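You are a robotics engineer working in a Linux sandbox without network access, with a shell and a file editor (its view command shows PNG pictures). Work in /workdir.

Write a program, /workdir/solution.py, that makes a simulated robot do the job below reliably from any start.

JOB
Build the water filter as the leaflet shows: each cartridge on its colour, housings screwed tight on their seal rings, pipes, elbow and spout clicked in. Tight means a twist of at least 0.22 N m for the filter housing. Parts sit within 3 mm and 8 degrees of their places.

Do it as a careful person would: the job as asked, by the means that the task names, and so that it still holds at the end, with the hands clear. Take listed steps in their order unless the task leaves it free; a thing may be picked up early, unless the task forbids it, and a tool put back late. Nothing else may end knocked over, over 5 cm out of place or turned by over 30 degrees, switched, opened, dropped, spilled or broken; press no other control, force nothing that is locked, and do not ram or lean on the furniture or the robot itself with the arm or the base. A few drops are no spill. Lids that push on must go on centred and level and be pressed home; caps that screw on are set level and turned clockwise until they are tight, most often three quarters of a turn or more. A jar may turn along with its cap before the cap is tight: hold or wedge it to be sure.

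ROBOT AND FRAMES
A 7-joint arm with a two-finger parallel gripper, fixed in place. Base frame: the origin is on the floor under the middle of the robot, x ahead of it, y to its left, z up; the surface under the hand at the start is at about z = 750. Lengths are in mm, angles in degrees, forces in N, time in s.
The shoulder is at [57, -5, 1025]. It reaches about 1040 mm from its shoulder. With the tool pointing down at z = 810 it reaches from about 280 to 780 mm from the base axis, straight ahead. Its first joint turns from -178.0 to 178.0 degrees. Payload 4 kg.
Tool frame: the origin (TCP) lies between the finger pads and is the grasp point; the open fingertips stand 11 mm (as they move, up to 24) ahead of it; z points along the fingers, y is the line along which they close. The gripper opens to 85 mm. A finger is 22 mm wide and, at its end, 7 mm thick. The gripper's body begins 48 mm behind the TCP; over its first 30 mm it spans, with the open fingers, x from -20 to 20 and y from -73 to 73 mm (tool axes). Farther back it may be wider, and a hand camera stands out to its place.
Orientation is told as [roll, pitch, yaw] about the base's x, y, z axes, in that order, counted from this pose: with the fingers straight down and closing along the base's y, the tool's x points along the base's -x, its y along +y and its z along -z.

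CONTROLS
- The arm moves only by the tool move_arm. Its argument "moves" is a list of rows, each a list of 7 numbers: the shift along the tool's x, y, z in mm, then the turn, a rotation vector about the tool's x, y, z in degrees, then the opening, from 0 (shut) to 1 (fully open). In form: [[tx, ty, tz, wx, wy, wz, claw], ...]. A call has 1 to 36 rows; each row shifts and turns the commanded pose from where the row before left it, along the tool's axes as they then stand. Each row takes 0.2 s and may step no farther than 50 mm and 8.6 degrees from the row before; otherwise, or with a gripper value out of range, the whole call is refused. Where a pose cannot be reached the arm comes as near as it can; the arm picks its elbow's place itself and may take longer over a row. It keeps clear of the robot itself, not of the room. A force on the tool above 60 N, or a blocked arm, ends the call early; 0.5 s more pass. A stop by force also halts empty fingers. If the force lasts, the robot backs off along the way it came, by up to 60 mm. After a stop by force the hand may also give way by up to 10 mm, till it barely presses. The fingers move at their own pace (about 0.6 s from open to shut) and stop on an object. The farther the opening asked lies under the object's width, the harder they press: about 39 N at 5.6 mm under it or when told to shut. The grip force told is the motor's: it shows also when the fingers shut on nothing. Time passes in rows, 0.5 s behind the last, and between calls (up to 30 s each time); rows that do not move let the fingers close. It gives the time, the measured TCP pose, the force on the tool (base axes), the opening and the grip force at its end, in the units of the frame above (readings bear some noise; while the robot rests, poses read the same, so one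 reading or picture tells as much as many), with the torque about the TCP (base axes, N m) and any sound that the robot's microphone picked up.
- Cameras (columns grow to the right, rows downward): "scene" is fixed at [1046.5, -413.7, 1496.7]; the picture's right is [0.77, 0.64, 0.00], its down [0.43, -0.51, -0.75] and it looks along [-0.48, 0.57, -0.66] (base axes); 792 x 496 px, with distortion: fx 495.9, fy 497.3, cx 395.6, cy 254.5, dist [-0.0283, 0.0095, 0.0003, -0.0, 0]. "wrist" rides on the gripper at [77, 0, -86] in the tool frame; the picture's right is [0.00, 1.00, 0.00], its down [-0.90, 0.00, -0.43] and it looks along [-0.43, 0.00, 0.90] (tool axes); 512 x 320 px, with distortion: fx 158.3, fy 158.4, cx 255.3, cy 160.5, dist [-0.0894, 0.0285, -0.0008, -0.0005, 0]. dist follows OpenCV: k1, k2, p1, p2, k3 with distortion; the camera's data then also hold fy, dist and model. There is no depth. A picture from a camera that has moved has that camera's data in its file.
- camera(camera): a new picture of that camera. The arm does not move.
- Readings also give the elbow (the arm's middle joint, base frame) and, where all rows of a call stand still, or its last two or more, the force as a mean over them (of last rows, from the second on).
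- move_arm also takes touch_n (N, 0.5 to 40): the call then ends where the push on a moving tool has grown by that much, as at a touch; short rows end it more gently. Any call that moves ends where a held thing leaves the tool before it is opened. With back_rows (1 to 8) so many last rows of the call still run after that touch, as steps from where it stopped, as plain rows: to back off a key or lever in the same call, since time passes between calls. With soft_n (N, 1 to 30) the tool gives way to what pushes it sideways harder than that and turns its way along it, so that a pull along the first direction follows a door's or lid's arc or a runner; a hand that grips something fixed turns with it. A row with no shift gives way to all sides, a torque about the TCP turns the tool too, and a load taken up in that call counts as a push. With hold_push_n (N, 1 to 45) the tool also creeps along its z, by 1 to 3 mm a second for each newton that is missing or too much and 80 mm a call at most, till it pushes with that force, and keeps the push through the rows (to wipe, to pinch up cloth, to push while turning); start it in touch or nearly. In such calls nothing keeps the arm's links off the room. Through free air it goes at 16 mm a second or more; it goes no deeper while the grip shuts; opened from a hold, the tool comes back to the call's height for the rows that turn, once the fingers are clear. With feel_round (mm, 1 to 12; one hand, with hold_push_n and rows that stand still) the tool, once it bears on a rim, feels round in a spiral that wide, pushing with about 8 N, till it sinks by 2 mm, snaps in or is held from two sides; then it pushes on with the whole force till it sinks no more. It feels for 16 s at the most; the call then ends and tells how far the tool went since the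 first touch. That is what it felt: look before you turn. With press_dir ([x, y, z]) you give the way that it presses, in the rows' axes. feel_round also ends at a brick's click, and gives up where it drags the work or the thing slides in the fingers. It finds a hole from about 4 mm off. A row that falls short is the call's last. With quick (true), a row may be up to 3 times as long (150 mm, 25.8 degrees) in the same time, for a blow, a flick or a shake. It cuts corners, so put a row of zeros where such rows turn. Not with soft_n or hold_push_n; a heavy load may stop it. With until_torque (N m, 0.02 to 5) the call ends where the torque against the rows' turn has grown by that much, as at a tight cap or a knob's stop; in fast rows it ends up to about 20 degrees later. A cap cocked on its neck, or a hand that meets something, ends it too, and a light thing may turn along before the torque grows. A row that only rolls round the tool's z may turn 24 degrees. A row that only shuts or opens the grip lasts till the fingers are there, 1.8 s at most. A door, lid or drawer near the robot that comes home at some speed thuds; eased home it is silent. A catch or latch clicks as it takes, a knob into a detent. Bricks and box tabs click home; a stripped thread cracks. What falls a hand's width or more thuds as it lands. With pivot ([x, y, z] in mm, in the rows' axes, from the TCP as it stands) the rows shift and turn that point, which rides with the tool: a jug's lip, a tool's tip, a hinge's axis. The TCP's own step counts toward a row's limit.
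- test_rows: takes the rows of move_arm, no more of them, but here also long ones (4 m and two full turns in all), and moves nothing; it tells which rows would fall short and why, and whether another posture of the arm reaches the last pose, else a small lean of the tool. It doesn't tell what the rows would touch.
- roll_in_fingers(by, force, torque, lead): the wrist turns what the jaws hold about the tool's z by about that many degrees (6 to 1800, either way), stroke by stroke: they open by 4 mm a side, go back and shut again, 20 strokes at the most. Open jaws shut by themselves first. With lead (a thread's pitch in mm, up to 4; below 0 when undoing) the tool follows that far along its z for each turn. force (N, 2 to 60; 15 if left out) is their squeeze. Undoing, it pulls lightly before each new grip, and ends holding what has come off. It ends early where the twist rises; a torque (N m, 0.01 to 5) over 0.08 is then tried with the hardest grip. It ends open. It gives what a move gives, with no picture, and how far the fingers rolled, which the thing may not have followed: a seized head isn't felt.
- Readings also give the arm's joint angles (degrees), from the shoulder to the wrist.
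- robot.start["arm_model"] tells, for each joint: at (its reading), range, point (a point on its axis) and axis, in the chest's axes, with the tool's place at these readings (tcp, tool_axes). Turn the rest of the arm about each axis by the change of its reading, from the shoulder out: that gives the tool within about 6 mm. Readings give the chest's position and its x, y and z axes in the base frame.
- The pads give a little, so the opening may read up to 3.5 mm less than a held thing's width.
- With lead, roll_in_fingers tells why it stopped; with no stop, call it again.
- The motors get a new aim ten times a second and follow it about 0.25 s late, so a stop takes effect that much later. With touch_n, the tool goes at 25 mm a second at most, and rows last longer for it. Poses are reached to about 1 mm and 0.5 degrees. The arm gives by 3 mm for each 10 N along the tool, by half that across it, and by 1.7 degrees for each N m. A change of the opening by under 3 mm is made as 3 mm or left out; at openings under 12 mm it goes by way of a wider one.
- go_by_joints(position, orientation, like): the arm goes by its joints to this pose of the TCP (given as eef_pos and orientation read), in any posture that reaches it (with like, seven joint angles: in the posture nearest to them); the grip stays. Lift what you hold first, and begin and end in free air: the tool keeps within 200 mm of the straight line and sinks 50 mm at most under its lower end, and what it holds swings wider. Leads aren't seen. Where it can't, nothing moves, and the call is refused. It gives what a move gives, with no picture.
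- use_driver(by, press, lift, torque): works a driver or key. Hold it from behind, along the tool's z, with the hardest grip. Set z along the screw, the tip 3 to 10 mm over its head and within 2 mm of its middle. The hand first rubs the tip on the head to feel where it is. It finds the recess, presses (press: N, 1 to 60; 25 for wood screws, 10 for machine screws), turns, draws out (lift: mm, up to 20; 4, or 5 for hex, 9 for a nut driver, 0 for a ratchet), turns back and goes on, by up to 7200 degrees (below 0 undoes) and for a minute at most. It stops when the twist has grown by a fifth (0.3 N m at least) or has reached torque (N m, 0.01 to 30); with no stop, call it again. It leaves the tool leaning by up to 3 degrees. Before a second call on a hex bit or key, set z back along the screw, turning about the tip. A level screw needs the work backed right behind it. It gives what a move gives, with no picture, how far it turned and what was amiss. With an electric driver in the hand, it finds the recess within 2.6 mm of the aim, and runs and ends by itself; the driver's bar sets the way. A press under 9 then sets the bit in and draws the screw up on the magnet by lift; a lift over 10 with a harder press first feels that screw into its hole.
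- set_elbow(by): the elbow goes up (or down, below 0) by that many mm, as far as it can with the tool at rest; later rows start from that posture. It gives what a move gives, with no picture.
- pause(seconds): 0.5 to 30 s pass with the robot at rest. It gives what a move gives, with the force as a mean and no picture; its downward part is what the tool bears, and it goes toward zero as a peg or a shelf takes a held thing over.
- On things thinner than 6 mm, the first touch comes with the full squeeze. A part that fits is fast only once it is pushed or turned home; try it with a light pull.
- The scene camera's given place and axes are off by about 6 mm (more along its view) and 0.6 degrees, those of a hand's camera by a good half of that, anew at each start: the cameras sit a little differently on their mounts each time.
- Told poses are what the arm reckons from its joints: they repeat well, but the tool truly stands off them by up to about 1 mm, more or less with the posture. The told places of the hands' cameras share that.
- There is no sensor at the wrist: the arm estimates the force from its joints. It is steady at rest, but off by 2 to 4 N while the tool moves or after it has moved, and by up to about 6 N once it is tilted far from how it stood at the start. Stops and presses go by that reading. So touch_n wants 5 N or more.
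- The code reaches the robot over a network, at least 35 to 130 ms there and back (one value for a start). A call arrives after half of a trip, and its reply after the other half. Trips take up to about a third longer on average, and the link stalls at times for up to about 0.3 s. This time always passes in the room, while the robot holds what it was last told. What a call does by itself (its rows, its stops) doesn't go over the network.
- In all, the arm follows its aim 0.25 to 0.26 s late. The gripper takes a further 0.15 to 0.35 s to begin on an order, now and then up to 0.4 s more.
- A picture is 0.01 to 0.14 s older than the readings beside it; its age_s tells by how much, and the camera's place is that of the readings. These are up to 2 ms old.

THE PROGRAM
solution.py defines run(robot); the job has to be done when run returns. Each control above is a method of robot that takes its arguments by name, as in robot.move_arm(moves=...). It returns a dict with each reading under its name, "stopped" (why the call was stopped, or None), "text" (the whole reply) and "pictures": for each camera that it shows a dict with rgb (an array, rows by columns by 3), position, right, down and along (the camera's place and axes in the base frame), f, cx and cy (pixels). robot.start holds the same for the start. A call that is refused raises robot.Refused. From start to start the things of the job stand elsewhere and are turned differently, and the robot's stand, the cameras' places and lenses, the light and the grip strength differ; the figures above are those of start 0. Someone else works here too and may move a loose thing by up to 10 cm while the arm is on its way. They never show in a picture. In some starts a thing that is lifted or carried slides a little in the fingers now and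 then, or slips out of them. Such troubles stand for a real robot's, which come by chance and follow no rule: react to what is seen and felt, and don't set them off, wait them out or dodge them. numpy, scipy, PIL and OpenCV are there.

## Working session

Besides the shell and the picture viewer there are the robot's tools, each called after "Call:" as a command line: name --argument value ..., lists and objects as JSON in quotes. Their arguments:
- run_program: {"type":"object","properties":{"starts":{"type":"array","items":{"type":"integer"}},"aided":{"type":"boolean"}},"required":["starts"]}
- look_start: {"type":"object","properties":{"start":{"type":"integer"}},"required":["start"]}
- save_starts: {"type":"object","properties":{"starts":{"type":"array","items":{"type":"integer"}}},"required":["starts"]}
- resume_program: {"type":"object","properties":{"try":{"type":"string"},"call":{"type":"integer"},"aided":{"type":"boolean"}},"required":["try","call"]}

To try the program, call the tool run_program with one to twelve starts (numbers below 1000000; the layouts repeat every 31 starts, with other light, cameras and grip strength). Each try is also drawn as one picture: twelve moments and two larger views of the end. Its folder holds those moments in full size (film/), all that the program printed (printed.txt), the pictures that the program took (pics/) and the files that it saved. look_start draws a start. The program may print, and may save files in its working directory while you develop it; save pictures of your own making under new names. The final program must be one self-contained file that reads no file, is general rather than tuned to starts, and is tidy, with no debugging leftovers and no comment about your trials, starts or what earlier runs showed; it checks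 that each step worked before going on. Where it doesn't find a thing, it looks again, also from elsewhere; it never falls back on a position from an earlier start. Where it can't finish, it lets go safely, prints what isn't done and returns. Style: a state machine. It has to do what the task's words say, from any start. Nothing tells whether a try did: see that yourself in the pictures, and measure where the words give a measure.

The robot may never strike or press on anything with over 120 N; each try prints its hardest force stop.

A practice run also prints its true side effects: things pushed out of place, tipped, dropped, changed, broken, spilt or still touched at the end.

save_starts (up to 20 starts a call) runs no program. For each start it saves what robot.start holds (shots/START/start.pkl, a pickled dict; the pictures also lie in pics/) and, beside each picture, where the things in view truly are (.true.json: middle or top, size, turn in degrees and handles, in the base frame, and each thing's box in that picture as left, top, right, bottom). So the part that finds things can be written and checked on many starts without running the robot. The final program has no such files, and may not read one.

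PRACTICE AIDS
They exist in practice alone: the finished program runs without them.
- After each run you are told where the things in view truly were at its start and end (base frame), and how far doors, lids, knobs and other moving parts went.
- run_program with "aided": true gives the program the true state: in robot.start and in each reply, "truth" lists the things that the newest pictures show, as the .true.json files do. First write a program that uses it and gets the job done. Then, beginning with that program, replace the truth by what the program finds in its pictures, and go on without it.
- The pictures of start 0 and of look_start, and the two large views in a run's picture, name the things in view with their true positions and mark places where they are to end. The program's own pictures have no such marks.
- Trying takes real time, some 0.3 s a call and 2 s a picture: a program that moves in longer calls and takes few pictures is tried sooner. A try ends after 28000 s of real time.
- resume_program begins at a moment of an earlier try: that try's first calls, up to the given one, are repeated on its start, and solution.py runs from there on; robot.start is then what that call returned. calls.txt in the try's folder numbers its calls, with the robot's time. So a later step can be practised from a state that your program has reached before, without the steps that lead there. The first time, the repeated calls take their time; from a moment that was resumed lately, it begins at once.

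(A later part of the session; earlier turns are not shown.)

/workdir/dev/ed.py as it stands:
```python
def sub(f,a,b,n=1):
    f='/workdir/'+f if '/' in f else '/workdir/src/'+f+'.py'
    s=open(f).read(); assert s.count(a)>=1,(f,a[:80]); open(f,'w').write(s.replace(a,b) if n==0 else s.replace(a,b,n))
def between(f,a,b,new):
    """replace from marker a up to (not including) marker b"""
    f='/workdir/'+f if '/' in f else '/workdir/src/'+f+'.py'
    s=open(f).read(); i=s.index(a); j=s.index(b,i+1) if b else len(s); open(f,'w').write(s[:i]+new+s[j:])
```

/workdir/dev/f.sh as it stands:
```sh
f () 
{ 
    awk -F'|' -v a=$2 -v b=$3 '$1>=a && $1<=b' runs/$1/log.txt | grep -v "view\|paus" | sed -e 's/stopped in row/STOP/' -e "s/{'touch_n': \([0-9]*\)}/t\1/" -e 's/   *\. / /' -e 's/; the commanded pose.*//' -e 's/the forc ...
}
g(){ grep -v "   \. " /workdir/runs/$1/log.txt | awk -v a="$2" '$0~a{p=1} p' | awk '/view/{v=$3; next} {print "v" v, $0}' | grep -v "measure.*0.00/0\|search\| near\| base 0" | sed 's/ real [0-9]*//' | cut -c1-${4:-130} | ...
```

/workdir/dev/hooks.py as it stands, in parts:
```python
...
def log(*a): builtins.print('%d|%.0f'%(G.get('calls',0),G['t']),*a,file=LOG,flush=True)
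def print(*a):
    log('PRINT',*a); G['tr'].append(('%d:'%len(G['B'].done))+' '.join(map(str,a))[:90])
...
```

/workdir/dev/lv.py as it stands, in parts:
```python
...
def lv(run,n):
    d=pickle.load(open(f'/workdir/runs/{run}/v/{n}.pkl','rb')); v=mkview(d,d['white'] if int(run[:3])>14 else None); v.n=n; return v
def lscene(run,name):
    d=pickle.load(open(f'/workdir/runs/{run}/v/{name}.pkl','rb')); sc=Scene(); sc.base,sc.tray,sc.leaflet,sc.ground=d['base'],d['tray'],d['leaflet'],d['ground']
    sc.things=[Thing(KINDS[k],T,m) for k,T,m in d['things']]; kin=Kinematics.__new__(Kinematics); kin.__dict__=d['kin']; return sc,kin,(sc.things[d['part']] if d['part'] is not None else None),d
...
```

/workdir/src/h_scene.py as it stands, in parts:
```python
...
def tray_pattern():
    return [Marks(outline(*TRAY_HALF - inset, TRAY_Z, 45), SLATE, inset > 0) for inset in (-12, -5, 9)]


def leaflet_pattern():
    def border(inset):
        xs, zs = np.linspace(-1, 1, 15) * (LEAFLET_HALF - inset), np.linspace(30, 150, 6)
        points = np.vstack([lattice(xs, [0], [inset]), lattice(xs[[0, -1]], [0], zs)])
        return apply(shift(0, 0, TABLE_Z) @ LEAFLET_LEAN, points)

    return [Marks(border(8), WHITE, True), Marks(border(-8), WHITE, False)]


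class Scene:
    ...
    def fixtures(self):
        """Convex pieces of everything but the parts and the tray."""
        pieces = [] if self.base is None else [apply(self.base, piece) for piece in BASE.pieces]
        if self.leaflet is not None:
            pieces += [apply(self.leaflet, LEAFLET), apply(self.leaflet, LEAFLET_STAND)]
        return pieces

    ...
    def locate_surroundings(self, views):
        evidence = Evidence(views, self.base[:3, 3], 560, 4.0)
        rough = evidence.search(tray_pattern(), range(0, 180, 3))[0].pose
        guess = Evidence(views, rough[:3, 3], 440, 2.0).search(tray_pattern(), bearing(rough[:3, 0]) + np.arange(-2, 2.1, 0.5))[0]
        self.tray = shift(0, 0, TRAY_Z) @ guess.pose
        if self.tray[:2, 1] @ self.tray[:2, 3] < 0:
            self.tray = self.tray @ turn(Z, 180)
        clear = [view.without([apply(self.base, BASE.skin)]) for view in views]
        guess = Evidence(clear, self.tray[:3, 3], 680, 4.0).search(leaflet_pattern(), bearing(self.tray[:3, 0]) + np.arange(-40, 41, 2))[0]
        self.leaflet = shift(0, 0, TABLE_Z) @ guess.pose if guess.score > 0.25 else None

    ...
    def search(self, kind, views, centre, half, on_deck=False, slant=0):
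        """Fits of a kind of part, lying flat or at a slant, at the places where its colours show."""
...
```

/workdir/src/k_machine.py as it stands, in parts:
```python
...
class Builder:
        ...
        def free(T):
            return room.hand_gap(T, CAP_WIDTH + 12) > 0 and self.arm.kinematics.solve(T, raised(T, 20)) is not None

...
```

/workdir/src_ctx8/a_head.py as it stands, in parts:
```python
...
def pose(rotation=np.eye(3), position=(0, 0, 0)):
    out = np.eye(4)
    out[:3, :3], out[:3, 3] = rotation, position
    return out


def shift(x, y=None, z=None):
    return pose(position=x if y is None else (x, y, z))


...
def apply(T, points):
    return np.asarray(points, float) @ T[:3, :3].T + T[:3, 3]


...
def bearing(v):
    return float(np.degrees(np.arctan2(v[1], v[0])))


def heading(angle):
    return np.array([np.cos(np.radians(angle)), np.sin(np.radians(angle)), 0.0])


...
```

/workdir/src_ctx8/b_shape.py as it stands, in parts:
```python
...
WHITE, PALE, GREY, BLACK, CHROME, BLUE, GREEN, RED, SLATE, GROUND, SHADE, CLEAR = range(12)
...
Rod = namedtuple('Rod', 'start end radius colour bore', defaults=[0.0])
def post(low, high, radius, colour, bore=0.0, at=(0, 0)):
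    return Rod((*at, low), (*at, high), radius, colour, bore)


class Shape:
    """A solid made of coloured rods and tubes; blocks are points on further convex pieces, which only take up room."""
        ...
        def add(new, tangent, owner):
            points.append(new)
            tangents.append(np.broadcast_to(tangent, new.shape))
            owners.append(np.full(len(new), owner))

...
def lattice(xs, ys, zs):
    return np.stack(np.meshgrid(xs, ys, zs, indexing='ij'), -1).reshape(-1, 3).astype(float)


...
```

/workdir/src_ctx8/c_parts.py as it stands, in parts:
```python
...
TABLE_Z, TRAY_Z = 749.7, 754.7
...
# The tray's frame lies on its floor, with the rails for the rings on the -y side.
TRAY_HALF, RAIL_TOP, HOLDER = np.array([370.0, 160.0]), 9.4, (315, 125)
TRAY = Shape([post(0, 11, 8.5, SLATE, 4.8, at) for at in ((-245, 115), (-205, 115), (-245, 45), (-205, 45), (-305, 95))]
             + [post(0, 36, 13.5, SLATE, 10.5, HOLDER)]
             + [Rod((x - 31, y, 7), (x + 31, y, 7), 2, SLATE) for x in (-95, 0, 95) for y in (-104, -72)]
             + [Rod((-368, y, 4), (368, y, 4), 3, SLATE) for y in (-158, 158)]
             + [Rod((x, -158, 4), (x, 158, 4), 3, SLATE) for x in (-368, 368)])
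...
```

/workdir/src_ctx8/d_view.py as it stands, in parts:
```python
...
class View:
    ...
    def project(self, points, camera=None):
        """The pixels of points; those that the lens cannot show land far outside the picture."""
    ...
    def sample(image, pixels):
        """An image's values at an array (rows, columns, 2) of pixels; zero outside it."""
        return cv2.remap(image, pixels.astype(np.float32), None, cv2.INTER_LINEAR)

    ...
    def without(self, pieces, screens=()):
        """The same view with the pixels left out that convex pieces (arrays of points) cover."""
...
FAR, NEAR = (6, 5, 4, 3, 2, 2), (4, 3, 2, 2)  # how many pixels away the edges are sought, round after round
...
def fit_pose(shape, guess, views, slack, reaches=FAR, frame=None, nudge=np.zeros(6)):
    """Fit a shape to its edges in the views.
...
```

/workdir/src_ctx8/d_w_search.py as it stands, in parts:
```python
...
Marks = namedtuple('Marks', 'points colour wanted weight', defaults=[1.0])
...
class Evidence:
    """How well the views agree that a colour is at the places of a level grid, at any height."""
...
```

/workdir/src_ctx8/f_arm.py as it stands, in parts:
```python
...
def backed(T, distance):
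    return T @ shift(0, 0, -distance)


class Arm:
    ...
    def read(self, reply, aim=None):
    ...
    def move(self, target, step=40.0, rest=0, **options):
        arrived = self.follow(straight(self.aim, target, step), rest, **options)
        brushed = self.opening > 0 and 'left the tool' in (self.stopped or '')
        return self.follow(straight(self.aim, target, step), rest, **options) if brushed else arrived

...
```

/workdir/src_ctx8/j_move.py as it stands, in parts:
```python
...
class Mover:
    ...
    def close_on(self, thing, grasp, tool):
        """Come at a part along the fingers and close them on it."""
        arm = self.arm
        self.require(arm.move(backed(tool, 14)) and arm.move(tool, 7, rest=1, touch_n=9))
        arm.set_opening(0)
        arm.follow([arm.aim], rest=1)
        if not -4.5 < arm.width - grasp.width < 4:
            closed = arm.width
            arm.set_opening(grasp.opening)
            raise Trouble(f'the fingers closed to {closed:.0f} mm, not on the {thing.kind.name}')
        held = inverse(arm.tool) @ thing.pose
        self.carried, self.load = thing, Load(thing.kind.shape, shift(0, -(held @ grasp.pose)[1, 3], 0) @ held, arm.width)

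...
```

View /workdir/dev/z.png

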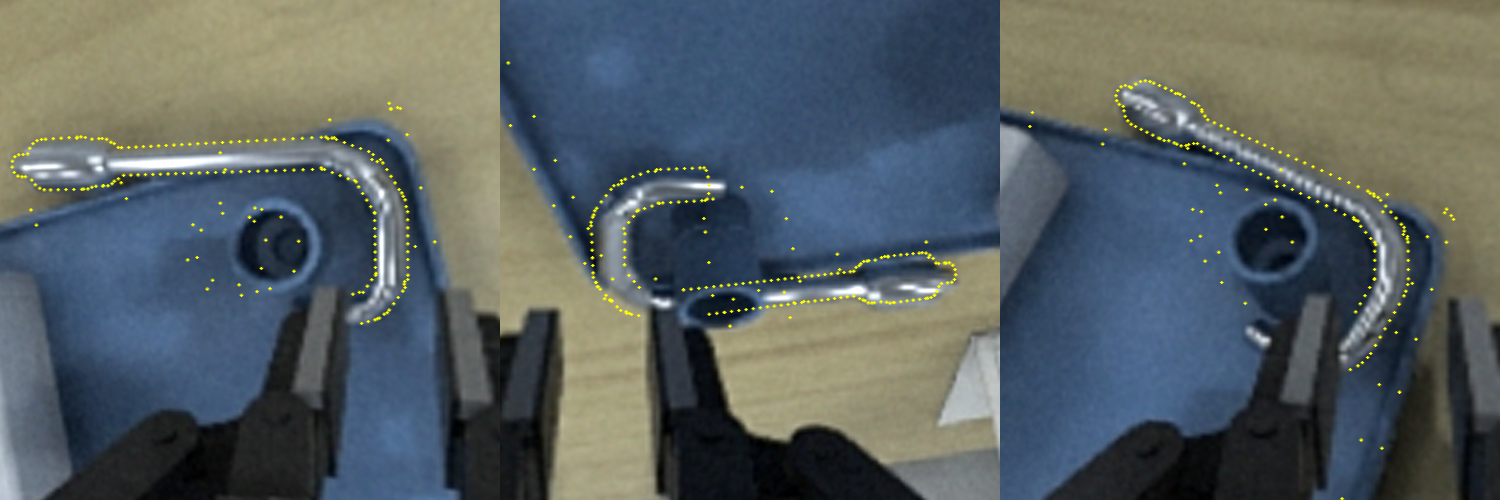

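```bash
cd /workdir; cat src/d_view.py | sed -n 1,247p
```

```text
# ---------------------------------------------------------------------------------------------- pictures

TRAY_TINT, WOOD_TINT = np.array([-0.215, 0.215, -0.60]), np.array([0.095, -0.30, -0.32])


def tints(rgb):
    """Per pixel: log red/green, log blue/green and log brightness."""
    logs = np.log(cv2.GaussianBlur(rgb.astype(np.float32), (0, 0), 0.6) + 4)
    return np.dstack([logs[..., 0] - logs[..., 1], logs[..., 2] - logs[..., 1], logs.mean(2)])


def white_point(tint):
    """The tint that white has in a picture, judged by the tray; None if too little of that shows."""
    pixels = tint[::2, ::2].reshape(-1, 3)
    pixels = pixels[pixels[:, 2] > 3.4]
    guess = TRAY_TINT + [-0.04, 0.03, 0]
    for width in (0.17, 0.14, 0.1, 0.07, 0.05):
        near = pixels[np.linalg.norm(pixels[:, :2] - guess[:2], axis=1) < width]
        if len(near) < 600:
            return None
        guess = np.median(near, axis=0)
    return guess - TRAY_TINT


class View:
    """A picture with its camera model and, per pixel, how well it matches each colour."""

    def __init__(self, picture, whites):
        """whites: the white points of this camera's pictures so far; this one's is added."""
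        self.told = pose(np.array([picture['right'], picture['down'], picture['along']]).T, picture['position'])
        self.told[:3, :3] = Rotation.from_matrix(self.told[:3, :3]).as_matrix()
        self.pose = self.told
        self.focus = np.array([picture['f'], picture.get('fy', picture['f'])])
        self.centre = np.array([picture['cx'], picture['cy']])
        self.lens = np.array(picture.get('dist', np.zeros(5)), float)
        self.rgb = np.array(picture['rgb'], np.uint8)
        self.free = np.ones(self.rgb.shape[:2], np.uint8)
        self.screens = []  # (shape, pose) of solids that hide what lies behind them
        tint = tints(self.rgb)
        own = white_point(tint)
        if own is not None:
            whites.append(own)
        self.white = np.median(whites, axis=0) if whites else np.array([-0.04, 0.03, 5.0])
        if own is not None:
            self.white[2] = (self.white[2] + own[2]) / 2
        red, blue, light = np.moveaxis(tint - self.white.astype(np.float32), 2, 0)
        hue = np.hypot(red, blue + 0.02)
        neutral = ramp(hue, 0.22, 0.12)
        slate = ramp(np.hypot(red - TRAY_TINT[0], blue - TRAY_TINT[1]), 0.14, 0.08)
        wood = ramp(np.hypot(red - WOOD_TINT[0], blue - WOOD_TINT[1]), 0.14, 0.08)
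        blend = np.minimum(*(cv2.dilate(cv2.erode(match, np.ones((3, 3))), np.ones((7, 7))) for match in (slate, wood)))  # looks grey
        self.match = {
            WHITE: neutral * ramp(light, -0.85, -0.45),
            PALE: neutral * ramp(light, -1.4, -1.0),
            GREY: neutral * ramp(light, -1.6, -1.3) * ramp(light, -0.15, -0.45),
            BLACK: ramp(hue, 0.27, 0.17) * ramp(light, -0.8, -1.05),
            CHROME: np.maximum(ramp(hue, 0.24, 0.12) * ramp(light, -1.2, -0.7) * (1 - blend), ramp(light, -0.12, 0.1) * (1 - wood)),
            BLUE: ramp(blue, 0.28, 0.42),
            GREEN: ramp(red, -0.12, -0.28) * ramp(blue, 0.08, -0.08),
            RED: ramp(red, 0.14, 0.32),
            SLATE: slate,
            GROUND: np.maximum(slate, wood),
            SHADE: ramp(light, -0.1, -1.2),
        }

    def project(self, points, camera=None):
        """The pixels of points; those that the lens cannot show land far outside the picture."""
        camera = self.pose if camera is None else camera
        local = (points - camera[:3, 3]) @ camera[:3, :3]
        depth = np.maximum(local[..., 2], 1e-3)
        x, y = np.clip(local[..., 0] / depth, -3, 3), np.clip(local[..., 1] / depth, -3, 3)
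        k1, k2, p1, p2, k3 = self.lens
        rr = x * x + y * y
        capped = np.minimum(rr, 3.6)
        scale = 1 + capped * (k1 + capped * (k2 + capped * k3))
        return np.stack([x * scale + 2 * p1 * x * y + p2 * (rr + 2 * x * x),
                         y * scale + 2 * p2 * x * y + p1 * (rr + 2 * y * y)], -1) * self.focus + self.centre

    def rays(self, pixels):
        matrix = np.array([[self.focus[0], 0, self.centre[0]], [0, self.focus[1], self.centre[1]], [0, 0, 1]])
        flat = cv2.undistortPointsIter(np.reshape(pixels, (-1, 1, 2)).astype(float), matrix, self.lens, None, None,
                                       (cv2.TERM_CRITERIA_COUNT, 12, 0))[:, 0]
        return unit(np.c_[flat, np.ones(len(flat))]) @ self.pose[:3, :3].T

    @staticmethod
    def sample(image, pixels):
        """An image's values at an array (rows, columns, 2) of pixels; zero outside it."""
        return cv2.remap(image, pixels.astype(np.float32), None, cv2.INTER_LINEAR)

    def shows(self, pixels):
        return self.sample(self.free, pixels) > 0

    def without(self, pieces, screens=()):
        """The same view with the pixels left out that convex pieces (arrays of points) cover."""
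        view = copy(self)
        view.free, view.screens = self.free.copy(), list(screens)
        for points in pieces:
            points = points[(points - self.pose[:3, 3]) @ self.pose[:3, 2] > 5]
            if len(points):
                outline = cv2.convexHull(np.int32(self.project(points) * 8))
                cv2.fillConvexPoly(view.free, outline, 0, shift=3)
                cv2.polylines(view.free, [outline], True, 0, 2, shift=3)
        return view


# ---------------------------------------------------------------------------------------------- fitting

FAR, NEAR = (6, 5, 4, 3, 2, 2), (4, 3, 2, 2)  # how many pixels away the edges are sought, round after round

# weights: how clearly an edge was found; contrasts: how well the colours on its two sides can be told apart
Edges = namedtuple('Edges', 'view points pixels normals weights contrasts sections')

# support: the share of the sought edges that was found in place, where those that cannot show count little;
# proof: the same share, where they count fully, only edges with a change of colour are taken as found, and the colours must fit
Fit = namedtuple('Fit', 'pose support proof sought')


def visible_contours(view, shape, T):
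    """Points where the shape's colour should end in a view: places, pixels, outward normals, rods and the colours beyond."""
    eye = apply(inverse(T), view.pose[:3, 3])
    pixel_size = np.linalg.norm(eye - shape.middle) / view.focus[0]
    points, tangents, rods = shape.contours(eye, max(2.0 * pixel_size, shape.reach / 40))
    colours = shape.colour[rods]
    depth = np.linalg.norm(points - eye, axis=1)
    aside = unit(np.cross(tangents, points - eye)) * (depth / view.focus[0])[:, None]
    probes = [shape.cast(eye, unit(points + step * aside - eye))[1] for step in (-1.5, -0.4, 0.4, 1.5)]
    keep = (probes[0] == probes[1]) & (probes[2] == probes[3]) & (probes[1] != probes[2])
    keep &= shape.cast(eye, unit(points - eye))[0] > depth - 3
    for (screen, place), step in product(view.screens, (-1.5, 1.5)):
        relative = inverse(place) @ T
        keep &= screen.cast(apply(relative, eye), unit(points + step * aside - eye) @ relative[:3, :3].T)[0] > depth - 1.5
    flip = probes[2] == colours
    keep &= (flip | (probes[1] == colours)) & (colours < SHADE)
    beyond = np.where(flip, probes[1], probes[2])[keep]
    aside = np.where(flip[:, None], -aside, aside)[keep]
    points, tangents, rods = points[keep], tangents[keep], rods[keep]
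    world = apply(T, points)
    pixels = view.project(world)
    along = unit(view.project(apply(T, points + 0.1 * tangents)) - pixels)
    normals = along[:, ::-1] * [1, -1]
    normals *= np.sign(((view.project(apply(T, points + aside)) - pixels) * normals).sum(1))[:, None]
    keep = np.ones(len(points), bool)
    if len(points):
        keep = view.shows(pixels[:, None] + normals[:, None] * [[-2], [2]]).all(1)
    return points[keep], pixels[keep], normals[keep], rods[keep], beyond[keep]


def find_edges(view, shape, T, reach):
    """Search across the shape's expected contours, up to `reach` pixels, for the true ones."""
    points, pixels, normals, rods, beyond = visible_contours(view, shape, T)
    colours, sections = shape.colour[rods], shape.section[rods]
    if not len(points):
        return Edges(view, points, pixels, normals, np.zeros(0), np.zeros(0), sections)
    steps = np.arange(-2 * reach - 6, 2 * reach + 7) / 2
    lines = pixels[:, None] + steps[None, :, None] * normals[:, None]
    along = normals[:, None, ::-1] * [1, -1]
    image = view.rgb.astype(np.float32) / np.exp(view.white[2])
    profile = sum(view.sample(image, lines + side * along) for side in (-0.8, 0, 0.8)) / 3
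    on_white = (colours == CHROME) & (view.sample(view.match[WHITE], lines[:, -8:]).min(1) > 0.6)
    shiny = (colours == CHROME) & ~on_white
    profile[shiny] *= 0.55 / (profile[shiny].mean(2, keepdims=True) + 0.02)  # highlights would outshine the true edges
    change = np.zeros_like(profile)
    change[:, 1:-1] = profile[:, 2:] - profile[:, :-2]
    grey = change.mean(2, keepdims=True)
    slope = np.sqrt(grey[..., 0] ** 2 + 4 * ((change - grey) ** 2).sum(2))
    inside = np.zeros(lines.shape[:2], np.float32)
    for colour in np.unique(colours):
        inside[colours == colour] = view.sample(view.match[colour], lines[colours == colour])
    if (beyond == SHADE).any():
        inside[beyond == SHADE] = 1 - view.sample(view.match[SHADE], lines[beyond == SHADE])
    if on_white.any():
        inside[on_white] = np.minimum(2 * view.sample(view.match[SHADE], lines[on_white]), 1)
    inner, outer = (cv2.filter2D(inside, -1, np.array([[1] * 4 + [0] * 7], np.float32)[:, ::side] / 4) for side in (1, -1))
    alike = np.minimum(inner, outer)
    score = np.sqrt(slope) * (inner - alike) + 0.3 * np.sqrt(np.maximum(slope - 0.08, 0)) * alike
    mirrors = shiny & (np.abs(shape.axis[rods] @ T[2, :3]) > 0.8)  # upright chrome takes the colours of the ground
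    score[mirrors] = np.maximum(score[mirrors], 0.4 * np.sqrt(np.maximum(slope[mirrors] - 0.04, 0)))
    score *= view.shows(lines) * (np.abs(steps) <= reach)
    best = (score * np.exp(-0.5 * (steps / reach) ** 2)).argmax(1)
    rows = np.arange(len(points))
    best = np.clip(best, 3, len(steps) - 4)
    strength = score[rows, best]
    best += slope[rows[:, None], best[:, None] + np.arange(-2, 3)].argmax(1) - 2
    before, peak, after = (slope[rows, best + k] for k in (-1, 0, 1))
    offset = steps[best] + 0.25 * np.clip((before - after) / np.minimum(before - 2 * peak + after, -1e-6), -1, 1)
    contrasts = ramp(alike[:, len(steps) // 2], 0.9, 0.6)
    return Edges(view, points, pixels + offset[:, None] * normals, normals, ramp(strength, 0.02, 0.15), contrasts, sections)


def edge_errors(edges, T, camera=None):
    return ((edges.view.project(apply(T, edges.points), camera) - edges.pixels) * edges.normals).sum(1)


def softened(errors, scale):
    """Errors whose squares grow only slowly beyond `scale`, so that false edges count little."""
    return np.sign(errors) * scale * np.sqrt(np.log1p((errors / scale) ** 2))


def colour_share(shape, T, views):
    """How much of the shape's picture has the colours that it should have."""
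    points, matches = np.vstack(shape.cores), [np.zeros(1)]
    for view in views:
        eye, pixels = apply(inverse(T), view.pose[:3, 3]), view.project(apply(T, points))[None]
        colours = np.where(view.shows(pixels)[0], shape.cast(eye, unit(points - eye))[1], NOTHING)
        matches += [view.sample(view.match[colour], pixels)[0, colours == colour] for colour in set(shape.colour) - {SHADE, CLEAR}]
    return np.concatenate(matches).mean()


def fit_pose(shape, guess, views, slack, reaches=FAR, frame=None, nudge=np.zeros(6)):
    """Fit a shape to its edges in the views.

    slack tells how far the pose is expected to differ from the guess: shifts along and turns about the axes of
    `frame` (by default level, at the shape's middle). The search begins `nudge` away from the guess.
    """
    frame = shift(apply(guess, shape.middle)) if frame is None else frame
    relative, slack = inverse(frame) @ guess, np.r_[slack, 0.6 if CHROME in shape.colour else 0.15]
    state = np.r_[nudge, 0.0]  # the last entry is how much wider than the shape its picture is, in pixels
    found = []

    def errors(state):
        T = frame @ twist(state) @ relative
        return np.concatenate([edge_errors(edges, T) + state[6] for edges in found])

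    for reach in reaches:
        found = [find_edges(view, shape, frame @ twist(state) @ relative, reach) for view in views]
        weights = np.concatenate([edges.weights for edges in found])
        if np.count_nonzero(weights) < 6:
            return Fit(guess, 0.0, 0.0, len(weights))
        for _ in range(3):
            now = errors(state)
            slopes = np.array([(errors(state + step) - now) / 0.05 for step in 0.05 * np.eye(7)]).T
            trust = weights / (1 + (now / (0.25 * reach)) ** 2) / 0.6 ** 2
            stiffness = (slopes.T * trust) @ slopes + np.diag(slack ** -2.0)
            state = state - np.linalg.solve(stiffness, (slopes.T * trust) @ now + state / slack ** 2)
    sections, contrasts = np.concatenate([edges.sections for edges in found]), np.concatenate([edges.contrasts for edges in found])
    agreeing = np.sqrt(weights) * (np.abs(errors(state)) < 1.0)

    def share(hits, counts):
        """The share of hits, held down by the section that has the fewest."""
        overall = hits.sum() / counts.sum()
        return float(np.sqrt(overall * ((np.bincount(sections, hits) + 3 * overall) / (np.bincount(sections, counts) + 3)).min()))

    T = frame @ twist(state) @ relative
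    proof = share(agreeing * contrasts, np.ones(len(agreeing))) * ramp(colour_share(shape, T, views), 0.55, 0.82)
    return Fit(T, share(agreeing, np.maximum(agreeing, 0.25 + 0.75 * contrasts)), proof, len(agreeing))
```

```bash
cd /workdir; cat > dev/t10.py <<'E'
exec(open('/workdir/dev/lv.py').read().split("if __name__")[0])
for run in sys.argv[1:]:
    sc,kin,_,d=lscene(run,'step0'); L=int(run.split('start')[1])%31
    V=[lv(run,n) for n in range(2,17)]
    out=''
    for name,c,r0,r1,zs in (('holder',HOLDER,8,12,np.arange(24,50,2.)),('p1',(-245,115),3,7,np.arange(6,18,2.)),('p3',(-305,95),3,7,np.arange(6,18,2.))):
        g=lattice(np.arange(-16,17,1.),np.arange(-16,17,1.),zs)+[*c,0]
        ang=np.array([heading(a) for a in range(0,360,20)]); tot=0;n=0
        for v in V:
            p=v.project(apply(sc.tray,(*c,20)))
            if not(20<p[0]<490 and 20<p[1]<300 and v.free[int(p[1]),int(p[0])]): continue
            gray=np.log(v.rgb.astype(np.float32).mean(2)+4)
            a,b=[v.sample(gray,v.project(apply(sc.tray,g[:,None]+r*ang))) for r in (r0,r1)]
            tot=tot+np.clip(b-a,-.5,.5).mean(1); n+=1
        k=np.argmax(tot); out+=' %s %s %.2f'%(name,g[k],tot[k]/n)
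    print(run,'tray',sc.tray[:2,3].round(1),'%.1f'%bearing(sc.tray[:3,0]),out,flush=True)
E
python3 dev/t10.py 023_start125 023_start132 023_start140 023_start150 023_start127 023_start133 023_start141 023_start145 022_start129 022_start148
```

```text
023_start125 tray [551.2 357.7] -46.5  holder [322. 123.  34.] 0.44 p1 [-245.  114.   12.] 0.37 p3 [-305.   94.   12.] 0.48
023_start132 tray [593.4 258.1] -45.0  holder [327. 125.  30.] 0.33 p1 [-234.  120.    6.] 0.20 p3 [-302.   94.   12.] 0.21
023_start140 tray [595.5 258.1] -45.0  holder [323. 124.  36.] 0.34 p1 [-247.  115.   16.] 0.32 p3 [-307.   95.   16.] 0.39
023_start150 tray [417.2 293.7] -45.0  holder [325. 125.  28.] 0.36 p1 [-243.  116.    6.] 0.30 p3 [-302.   96.    8.] 0.36
023_start127 tray [602.6 167.3] -44.0  holder [328. 131.  30.] 0.31 p1 [-247.  120.   10.] 0.43 p3 [-307.  100.   10.] 0.42
023_start133 tray [600.  183.2] -45.0  holder [324. 125.  36.] 0.31 p1 [-249.  116.   14.] 0.43 p3 [-308.   96.   14.] 0.49
023_start141 tray [597.1 185.8] -45.0  holder [323. 124.  34.] 0.32 p1 [-248.  115.    8.] 0.40 p3 [-306.   94.   10.] 0.45
023_start145 tray [526.3 326.5] -45.0  holder [324. 126.  38.] 0.29 p1 [-249.  116.   12.] 0.33 p3 [-308.   95.   14.] 0.35
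022_start129 tray [441.4 290.7] -45.0  holder [322. 130.  46.] 0.07 p1 [-236.  110.   16.] 0.16 p3 [-309.   97.   16.] 0.38
022_start148 tray [613.4 240. ] -45.0  holder [328. 123.  36.] 0.37 p1 [-242.  116.   14.] 0.44 p3 [-302.   96.   14.] 0.45
```

```bash
cd /workdir; python3 - <<'E'
exec(open('/workdir/dev/ed.py').read())
sub('c_parts',"9.4, (315, 125)","9.4, (325, 124.5)")
E
cat > dev/t11.py <<'E'
exec(open('/workdir/dev/lv.py').read().split("if __name__")[0])
TR={125:(552,357,-47),132:(596,257,-45),140:(596,257,-45),150:(419,292,-45),127:(601,167,-44),133:(596,186,-45),141:(596,186,-45),145:(525,327,-45),129:(439,292,-45),148:(613,239,-45)}
for run in sys.argv[1:]:
    sc,kin,_,d=lscene(run,'step0'); S=int(run.split('start')[1]); t0=time.time()
    V=[lv(run,n) for n in range(2,17)]
    V=[v.without(sc.fixtures()+[p for t in sc.things for p in t.pieces]) for v in V[5:]]
    f=fit_pose(TRAY,sc.tray,V,[4,4,0.1,0.05,0.05,0.5],NEAR)
    print(S,'before',(sc.tray[:2,3]-TR[S][:2]).round(1),'after',(f.pose[:2,3]-TR[S][:2]).round(1),'%.1f'%(bearing(f.pose[:3,0])-TR[S][2]),'%.2f/%d'%(f.support,f.sought),'t%.1f'%(time.time()-t0),flush=True)
E
python3 dev/t11.py 023_start125 023_start132 023_start140 023_start150 023_start127 023_start133 023_start141 023_start145 022_start129 022_start148
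```

```text
125 before [-0.8  0.7] after [-3.5  1.4] 0.3 0.40/2084 t0.7
132 before [-2.6  1.1] after [-1.  -0.2] 0.1 0.34/1993 t0.7
140 before [-0.5  1.1] after [-3.4  2.2] 0.1 0.31/2080 t0.7
150 before [-1.8  1.7] after [0.  0.5] -0.0 0.32/2115 t0.7
127 before [1.6 0.3] after [3.4 5. ] 0.0 0.39/2104 t0.7
133 before [ 4.  -2.8] after [ 4.  -0.4] -0.1 0.46/2049 t0.7
141 before [ 1.1 -0.2] after [-1.1  0.2] -0.0 0.38/2025 t0.7
145 before [ 1.3 -0.5] after [0.8 1.3] 0.0 0.43/2083 t0.7
129 before [ 2.4 -1.3] after [0.2 3. ] 0.1 0.43/2011 t0.7
148 before [0.4 1. ] after [ 2.3 -1. ] -0.2 0.43/2083 t0.7
```

```bash
cd /workdir; sed -n 1,75p src/d_w_search.py
```

```text
# ---------------------------------------------------------------------------------------------- searching

Marks = namedtuple('Marks', 'points colour wanted weight', defaults=[1.0])
Guess = namedtuple('Guess', 'score pose')


class Evidence:
    """How well the views agree that a colour is at the places of a level grid, at any height."""

    LEVEL, COARSE = 6.0, 4

    def __init__(self, views, centre, half, step=3.0, unseen=()):
        """unseen: for some colours, the evidence at places that no view shows; it is none for the others."""
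        self.views, self.step, self.unseen = views, step, dict(unseen)
        self.cells = int(np.ceil(2 * half / step / self.COARSE))
        self.size = self.cells * self.COARSE
        self.corner = np.asarray(centre)[:2] - step * (self.size - 1) / 2
        self.known = {}

    def layer(self, colour, level):
        if (colour, level) not in self.known:
            ticks = (np.arange(self.cells) * self.COARSE + (self.COARSE - 1) / 2) * self.step
            points = lattice(ticks + self.corner[0], ticks + self.corner[1], [level * self.LEVEL]).reshape(self.cells, -1, 3)
            total, weight = np.zeros((2, self.size, self.size), np.float32)
            for view in self.views:
                nearness = (300 / np.linalg.norm(points - view.pose[:3, 3], axis=2)) ** 4
                fine = cv2.resize(np.dstack([view.project(points), nearness]).astype(np.float32), (self.size, self.size))
                trust = fine[..., 2] * view.shows(fine[..., :2])
                total += trust * view.sample(view.match[colour], fine[..., :2])
                weight += trust
            self.known[colour, level] = (total + 1e-3 * self.unseen.get(colour, 0)) / (weight + 1e-3)
        return self.known[colour, level]

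    def scores(self, pattern, yaw):
        """How well a pattern of marks, turned by yaw, fits with its origin at each place of the grid."""
        score = np.ones((self.size, self.size), np.float32)
        for marks in pattern:
            total = np.zeros_like(score)
            points = apply(turn(Z, yaw), marks.points) / [self.step, self.step, self.LEVEL]
            for i, j, level in np.rint(points).astype(int):
                to, source = (tuple(slice(max(0, k), max(0, self.size + min(0, k))) for k in (sign * i, sign * j)) for sign in (-1, 1))
                total[to] += self.layer(marks.colour, level)[source]
            share = np.clip(total / len(points), 0, 1)
            score *= (share if marks.wanted else 1 - share) ** marks.weight
        return score

    def search(self, pattern, yaws, count=1, apart=20.0):
        """The best guesses, some way apart, for the pattern's pose."""
        best, best_yaw = np.zeros((2, self.size, self.size), np.float32)
        for yaw in yaws:
            score = self.scores(pattern, yaw)
            best_yaw[score > best] = yaw
            best = np.maximum(best, score)
        guesses = []
        for _ in range(count):
            i, j = np.unravel_index(best.argmax(), best.shape)
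            place = shift(*(self.corner + self.step * np.array([i, j])), 0) @ turn(Z, best_yaw[i, j])
            guesses.append(Guess(float(best[i, j]), place))
            cv2.circle(best, (int(j), int(i)), int(apart / self.step), 0, -1)
        return guesses


def thinned(points, count):
    """A few of the points, spread out evenly."""
    chosen, gap = [], np.linalg.norm(points - points.mean(0), axis=1)
    for _ in range(min(count, len(points))):
        chosen.append(points[gap.argmax()])
        gap = np.minimum(gap, np.linalg.norm(points - chosen[-1], axis=1)) if len(chosen) > 1 else np.linalg.norm(points - chosen[0], axis=1)
    return np.array(chosen)


def pattern_of(shape, rest, around):
    """Marks for a shape that rests in a pose: its colours within it, and another colour round it."""
    cores = {}
    for rod, core in zip(shape.rods, shape.cores):
```

```bash
cd /workdir; cat > dev/t11.py <<'E'
exec(open('/workdir/dev/lv.py').read().split("if __name__")[0])
TR={125:(552,357,-47),132:(596,257,-45),140:(596,257,-45),150:(419,292,-45),127:(601,167,-44),133:(596,186,-45),141:(596,186,-45),145:(525,327,-45),129:(439,292,-45),148:(613,239,-45)}
def stands():
    posts=[r for r in TRAY.rods if r.bore]
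    def circ(k): return np.array([np.add(r.end, k(r)*heading(a)) + TRAY_Z*Z for r in posts for a in range(0,360,60)])
    return [Marks(circ(lambda r:r.bore-2.5),SHADE,True,2),Marks(circ(lambda r:(r.bore+r.radius)/2),SHADE,False,1)]
for run in sys.argv[1:]:
    sc,kin,_,d=lscene(run,'step0'); S=int(run.split('start')[1]); t0=time.time()
    V=[lv(run,n) for n in range(2,17)]
    g=Evidence(V,sc.tray[:3,3],440,2.0).search(tray_pattern()+stands(),bearing(sc.tray[:3,0])+np.arange(-2,2.1,.5))[0]
    h=Evidence(V,sc.tray[:3,3],440,2.0).search(stands(),bearing(sc.tray[:3,0])+np.arange(-2,2.1,.5))[0]
    print(S,'before',(sc.tray[:2,3]-TR[S][:2]).round(1),'after',(g.pose[:2,3]-TR[S][:2]).round(1),'%.1f'%(bearing(g.pose[:3,0])-TR[S][2]),'%.2f'%g.score,'only',(h.pose[:2,3]-TR[S][:2]).round(1),'%.1f %.2f'%(bearing(h.pose[:3,0])-TR[S][2],h.score),'t%.1f'%(time.time()-t0),flush=True)
E
python3 dev/t11.py 023_start125 023_start132 023_start140 023_start150 023_start127 023_start133 023_start141 023_start145 022_start129 022_start148
```

```text
125 before [-0.8  0.7] after [-1.8 -0.3] 0.5 0.23 only [-3.8 -0.3] 0.0 0.33 t0.8
132 before [-2.6  1.1] after [-1.6 -1.9] -0.0 0.18 only [-1.6 -1.9] -0.0 0.24 t0.8
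140 before [-0.5  1.1] after [-3.5  4.1] -0.0 0.22 only [-3.5  2.1] -0.0 0.30 t0.8
150 before [-1.8  1.7] after [ 1.2 -1.3] -0.0 0.16 only [ 1.2 -1.3] -0.0 0.21 t0.8
127 before [1.6 0.3] after [4.6 3.3] 0.0 0.24 only [2.6 5.3] 0.0 0.30 t0.8
133 before [ 4.  -2.8] after [3.  0.2] -0.0 0.31 only [3.  0.2] -0.0 0.40 t0.8
141 before [ 1.1 -0.2] after [ 0.1 -1.2] -0.0 0.27 only [ 0.1 -1.2] -0.0 0.32 t0.8
145 before [ 1.3 -0.5] after [0.3 2.5] -0.0 0.22 only [0.3 2.5] -0.0 0.28 t0.8
129 before [ 2.4 -1.3] after [-0.6  3.7] -0.0 0.20 only [-0.6  3.7] -0.0 0.25 t0.8
148 before [0.4 1. ] after [ 1.4 -0. ] -0.5 0.29 only [ 1.4 -0. ] -0.5 0.36 t0.8
```

```bash
cd /workdir; sed -i "s|^    V=\[lv(run,n) for n in range(2,17)\]|    V=[lv(run,n) for n in range(2,17)]\n    for v in V: v.pose=v.told@d['correction']|" dev/t11.py dev/t10.py; python3 dev/t11.py 023_start125 023_start132 023_start140 023_start150 023_start127 023_start133 023_start141 023_start145 022_start129 022_start148
```

```text
125 before [-0.8  0.7] after [ 0.2 -0.3] 0.0 0.26 only [ 0.2 -0.3] 0.0 0.37 t0.9
132 before [-2.6  1.1] after [0.4 0.1] -0.0 0.26 only [0.4 0.1] -0.0 0.33 t0.8
140 before [-0.5  1.1] after [0.5 0.1] -0.0 0.33 only [0.5 0.1] -0.0 0.41 t0.8
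150 before [-1.8  1.7] after [1.2 0.7] -0.0 0.30 only [1.2 0.7] -0.0 0.35 t0.8
127 before [1.6 0.3] after [0.6 1.3] 0.0 0.29 only [0.6 1.3] 0.0 0.35 t0.8
133 before [ 4.  -2.8] after [1.  0.2] -0.0 0.37 only [1.  0.2] -0.0 0.45 t0.8
141 before [ 1.1 -0.2] after [0.1 0.8] -0.0 0.33 only [0.1 0.8] -0.0 0.40 t0.8
145 before [ 1.3 -0.5] after [0.3 0.5] -0.0 0.24 only [0.3 0.5] -0.0 0.28 t0.8
129 before [ 2.4 -1.3] after [-0.6 -0.3] -0.0 0.20 only [-0.6 -0.3] -0.0 0.25 t0.8
148 before [0.4 1. ] after [ 1.4 -0. ] -0.0 0.29 only [ 1.4 -0. ] -0.0 0.36 t0.8
```

```bash
cd /workdir; python3 - <<'E'
exec(open('/workdir/dev/ed.py').read())
sub('c_parts',"""TRAY = Shape([post(0, 11, 8.5, SLATE, 4.8, at) for at in ((-245, 115), (-205, 115), (-245, 45), (-205, 45), (-305, 95))]
             + [post(0, 36, 13.5, SLATE, 10.5, HOLDER)]
             + [Rod(""","""STANDS = ([post(0, 11, 8.5, SLATE, 4.8, at) for at in ((-245, 115), (-205, 115), (-245, 45), (-205, 45), (-305, 95))]
          + [post(0, 36, 13.5, SLATE, 10.5, HOLDER)])
TRAY = Shape(STANDS + [Rod(""")
sub('h_scene',"""def leaflet_pattern():""","""def stand_pattern():
    def circles(radii):
        return np.array([stand.end + TRAY_Z * Z + radius * heading(angle)
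                         for stand, radius in zip(STANDS, radii) for angle in range(0, 360, 60)])

    return [Marks(circles(stand.bore - 2.5 for stand in STANDS), SHADE, True, 2),
            Marks(circles((stand.bore + stand.radius) / 2 for stand in STANDS), SHADE, False)]


def leaflet_pattern():""")
between('h_scene',"        guess = Evidence(views, rough[:3, 3], 440, 2.0)","        clear = [view","""        facing = bearing(rough[:3, 0]) + 180 * (rough[:2, 1] @ rough[:2, 3] < 0)
        guess = Evidence(views, rough[:3, 3], 440, 2.0).search(tray_pattern() + stand_pattern(), facing + np.arange(-2, 2.1, 0.5))[0]
        self.tray = shift(0, 0, TRAY_Z) @ guess.pose
""")
sub('j_move',"arm.move(backed(tool, 14)) and","arm.move(backed(tool, 14), 16, touch_n=15) and")
E
. dev/f.sh; g 023_start140 "NEXT_STEP 12" 150 130 | grep -v "LOCATE\|PLAN\|PICK 12\|NEXT\|SURVEY\|RECOVER 12"; python3 dev/lv.py 4 023_start127:137:90 023_start127:138:90 023_start127:153:90 023_start127:154:90
```

```text
v150 896|1293  measure spout 0.71/309 moved [-0.7 0.3 1.4] at [898.8 73.6 766.4] up [-0.99, -0.11, -0.08]
v150 896|1293  plan spout park cost 15.1 w18 gc2.9 lean 17>14 r 862>714
v150 896|1293  plan spout park cost 15.1 w18 gc2.9 lean 17>14 r 862>714
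v151 902|1324  measure spout 0.65/441 moved [0.0 0.0 -2.0] at [898.9 73.7 764.5] up [-0.99, -0.11, -0.05]
v151 907|1331 CARRY 12 spout
v153 912|1335  inhand 0.34/91 loose 0.84 again 0.23 0.49 SLID [1.1 -0.4 -8.7 -3.3 3.5 1.3]
v153 912|1335 PRINT CARRY: the part sits too badly in the fingers
v153 913|1336 PRINT RECOVER: the spout slipped out of the fingers
v163 946|1375  measure spout 0.18/433 moved [1.9 -1.4 -2.5] at [897.9 68.8 834.8] up [-0.88, -0.22, -0.41]
v163 946|1375  atseat 0.15/410 [0.2 0.2 5.1 -0.6 -0.6 17.2]
v163 946|1375  atseat 0.18/349 [0.3 0.2 -2.3 -0.5 0.1 28.0]
v163 946|1375  atseat 0.16/351 [0.2 0.3 -2.9 -1.0 -0.0 74.2]
v163 946|1375  atseat 0.15/317 [0.1 0.1 7.6 2.6 -1.1 155.4]
v163 946|1375  atseat 0.15/303 [0.2 -0.0 10.0 1.5 -0.4 161.3]
v163 946|1375  atseat 0.22/225 [0.2 0.1 -4.7 0.7 -2.0 -129.7]
v163 946|1375  atseat 0.22/311 [0.2 0.2 -4.3 0.3 -2.7 -102.6]
v163 946|1375  atseat 0.18/406 [0.3 0.2 1.9 -0.5 -0.6 -44.5]
v165 953|1394  measure spout 0.73/320 moved [-0.2 0.5 -0.1] at [903.1 69.3 766.7] up [-0.99, -0.05, -0.09]
v165 953|1394  plan spout park cost 14.9 w18 gc2.1 lean 16>16 r 863>714
v165 953|1394  plan spout park cost 14.9 w18 gc2.1 lean 16>16 r 863>714
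v166 959|1426  measure spout 0.60/437 moved [-0.1 0.1 -0.9] at [903.0 69.4 765.7] up [-1.0, -0.05, -0.07]
v166 964|1433 CARRY 12 spout
v167 966|1434  inhand 0.75/87 loose 0.86   [-0.0 -0.1 -0.1 -0.2 0.1 0.5]
v167 969|1448 SET_DOWN 12 spout
v168 971|1449  inhand 0.75/86 loose 0.83   [-0.5 -0.4 -0.5 -0.0 -0.0 0.3]
v170 988|1470  measure spout 0.68/326 moved [-1.2 -1.2 2.5] at [304.5 646.0 759.9] up [-1.0, -0.04, -0.06]
v170 988|1470  plan spout seat yaw 74 cost 6.9 w18 gc0.6 lean 48>44 r 709>704
v171 994|1491  measure spout 0.69/489 moved [-0.3 -0.4 0.1] at [304.2 645.6 759.9] up [-0.99, -0.09, -0.07]
v171 999|1498 CARRY 12 spout
v173 1004|1502  inhand 0.41/90 loose 0.60 again 0.33 0.47 SLID [-5.7 0.4 1.4 -0.9 25.6 -0.2]
v173 1004|1502 PRINT CARRY: the part sits too badly in the fingers
v173 1008|1513 SET_DOWN 12 spout
v174 1010|1514  inhand 0.48/91 loose 0.54   [0.0 0.0 0.0 0.0 0.0 0.0]
v186 1061|1572  measure spout 0.70/328 moved [-1.5 -0.8 -2.7] at [305.4 650.7 757.4] up [-1.0, -0.0, -0.04]
v186 1061|1572  plan spout seat yaw 75 cost 7.3 w18 gc1.1 lean 47>45 r 714>702
v187 1067|1593  measure spout 0.64/486 moved [-0.4 0.2 -0.0] at [305.0 650.9 757.4] up [-1.0, -0.0, -0.04]
v187 1072|1600 CARRY 12 spout
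v189 1077|1604  inhand 0.44/91 loose 0.62 again 0.31 0.61 SLID [-0.8 0.3 -6.0 -1.6 23.4 -0.6]
v189 1077|1604 PRINT CARRY: the part sits too badly in the fingers
v189 1081|1617 SET_DOWN 12 spout
v190 1083|1618  inhand 0.70/84 loose 0.78   [-0.2 -0.1 -0.4 0.1 0.0 0.1]
v202 1130|1674  measure spout 0.70/325 moved [-0.7 -1.2 -2.5] at [306.5 655.9 757.4] up [-1.0, -0.0, -0.04]
v202 1130|1674  plan spout seat yaw 75 cost 7.3 w18 gc1.1 lean 47>45 r 716>702
v203 1136|1695  measure spout 0.63/485 moved [-0.4 -0.1 -0.0] at [306.1 655.8 757.4] up [-1.0, -0.0, -0.04]
v203 1141|1702 CARRY 12 spout
v204 1143|1703  inhand 0.52/82 loose 0.53   [0.0 -0.0 0.0 0.0 0.0 0.0]
v204 1146|1714 SEAT 12 spout
v205 1148|1715  inhand 0.74/82 loose 0.82   [0.0 -0.0 0.0 0.0 0.0 0.0]
v206 1151|1718  inhand 0.82/82    [-1.3 -0.0 -1.0 -0.0 -0.0 0.1]
v207 1164|1737  inhand 0.77/83 loose 0.78   [-1.3 -0.0 -1.0 -0.0 -0.0 0.1]
v208 1178|1758  inhand 0.65/83 loose 0.65   [-1.3 -0.0 -1.0 -0.0 -0.0 0.1]
v208 1196|1784 CHECK 12 spout
v210 1202|1795  atseat 0.20/234 [0.1 -0.1 2.2 1.7 -2.4 68.4]
v210 1202|1795 PRINT CHECK: the spout is not in its seat
v220 1234|1828  atseat 0.15/440 [0.1 0.0 13.8 0.2 -1.2 -11.3]
v220 1234|1828  atseat 0.15/342 [0.0 0.1 -0.4 0.9 -0.7 47.4]
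v220 1234|1828  atseat 0.17/437 [0.0 0.1 13.7 -0.5 -0.9 92.1]
v220 1234|1828  atseat 0.19/305 [0.2 0.1 -2.3 -1.7 1.2 144.1]
v220 1234|1828  atseat 0.15/290 [0.1 0.4 5.3 1.4 0.5 -170.7]
v220 1234|1828  atseat 0.21/232 [0.2 0.3 -1.4 1.5 -1.6 -129.7]
v220 1234|1828  atseat 0.20/325 [0.3 0.2 -2.1 0.4 -1.9 -102.7]
v220 1234|1828  atseat 0.16/402 [0.2 0.3 -0.6 -0.1 -2.0 -37.5]
v240 1295|1928  measure spout 0.62/323 moved [0.4 -0.2 -2.6] at [776.6 153.6 785.2] up [0.92, 0.0, -0.38]
v240 1295|1928  plan spout seat yaw -45 cost 7.6 w10 gc0.5 lean 52>59 r 765>718
v241 1301|1949  measure spout 0.51/493 moved [0.5 0.8 -1.3] at [777.1 154.4 783.9] up [0.93, 0.02, -0.36]
v241 1306|1957 CARRY 12 spout
v242 1308|1958  inhand 0.64/120 loose 0.70   [-0.6 0.7 0.1 0.3 -0.1 -0.1]
v242 1311|1970 SEAT 12 spout
v243 1313|1971  inhand 0.57/118 loose 0.61   [0.0 -0.0 0.0 0.0 0.0 0.0]
v244 1316|1974  inhand 0.61/118 loose 0.66   [0.0 -0.0 0.0 0.0 0.0 0.0]
v245 1332|1996  inhand 0.58/118 loose 0.62   [0.0 -0.0 0.0 0.0 0.0 0.0]
v246 1346|2017  inhand 0.60/118 loose 0.69   [0.0 -0.0 0.0 0.0 0.0 0.0]
v247 1360|2038  inhand 0.57/118 loose 0.67   [0.0 -0.0 0.0 0.0 0.0 0.0]
v248 1374|2058  inhand 0.64/118 loose 0.69   [0.0 -0.0 0.0 0.0 0.0 0.0]
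v249 1389|2080  inhand 0.56/118 loose 0.66   [0.0 -0.0 0.0 0.0 0.0 0.0]
v250 1404|2102  inhand 0.53/118 loose 0.63   [0.0 -0.0 0.0 0.0 0.0 0.0]
v250 1412|2112 PRINT SEAT: the spout does not go into its seat
v250 1416|2126 SET_DOWN 12 spout
v252 1421|2131  inhand 0.51/124 loose 0.67 again 0.64 0.44  [0.0 -0.0 0.0 0.0 0.0 0.0]
v262 1461|2179  measure spout 0.39/573 moved [-0.4 1.0 16.8] at [776.9 155.2 779.1] up [0.97, 0.04, -0.22]
v262 1461|2179  atseat 0.15/423 [-0.0 -0.1 13.4 0.6 -0.8 19.1]
v262 1461|2179  atseat 0.16/321 [0.1 0.2 -2.9 0.9 -0.4 46.8]
v262 1461|2179  atseat 0.16/414 [0.2 -0.1 13.8 -0.1 -0.6 108.0]
v262 1461|2179  atseat 0.16/331 [0.1 0.2 8.5 2.0 -1.8 142.2]
v262 1461|2179  atseat 0.16/272 [0.1 0.2 -1.3 2.0 0.3 -167.8]
v262 1461|2179  atseat 0.19/258 [0.1 0.2 -4.4 1.1 0.3 -124.1]
v262 1461|2179  atseat 0.17/346 [0.0 0.1 1.8 0.0 -1.3 -105.9]
v262 1461|2179  atseat 0.16/384 [0.1 0.0 -2.3 0.3 -0.7 -57.6]
v282 1522|2293  measure spout 0.60/321 moved [-0.1 -0.3 -4.2] at [775.7 151.0 784.6] up [0.93, -0.01, -0.37]
v282 1522|2293  plan spout seat yaw -45 cost 7.5 w10 gc0.5 lean 52>59 r 763>718
v283 1528|2315  measure spout 0.51/493 moved [0.6 0.4 -1.3] at [776.3 151.4 783.3] up [0.94, 0.01, -0.35]
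v283 1533|2322 CARRY 12 spout
v284 1535|2324  inhand 0.62/119 loose 0.67   [0.5 0.7 0.7 0.5 0.1 -0.1]
v284 1538|2335 SEAT 12 spout
v285 1540|2336  inhand 0.60/118 loose 0.64   [0.0 0.0 0.0 0.0 0.0 0.0]
v286 1543|2339  inhand 0.66/118 loose 0.64   [0.0 0.0 0.0 0.0 0.0 0.0]
v287 1557|2359  inhand 0.59/118 loose 0.65   [0.0 0.0 0.0 0.0 0.0 0.0]
v287 1572|2378 CHECK 12 spout
v289 1578|2386  atseat 0.60/255 [0.4 0.6 -0.5 -0.5 -0.7 -58.6]
v289 1578|2386 SWIVEL 12 spout
v289 1588|2405 CHECK 12 spout
v291 1593|2408  atseat 0.60/211 [-0.0 -0.1 -0.2 0.2 0.4 0.4]
v291 1593|2408 INSPECT 13 
v293 1600|2417  atseat 0.89/101 [0.1 0.0 0.5 0.4 -0.5 -0.7]
v295 1606|2423  atseat 0.55/195 [-0.1 -0.1 -0.6 0.6 -0.2 1.2]
v295 1607|2426 PRINT The water filter is built.
```

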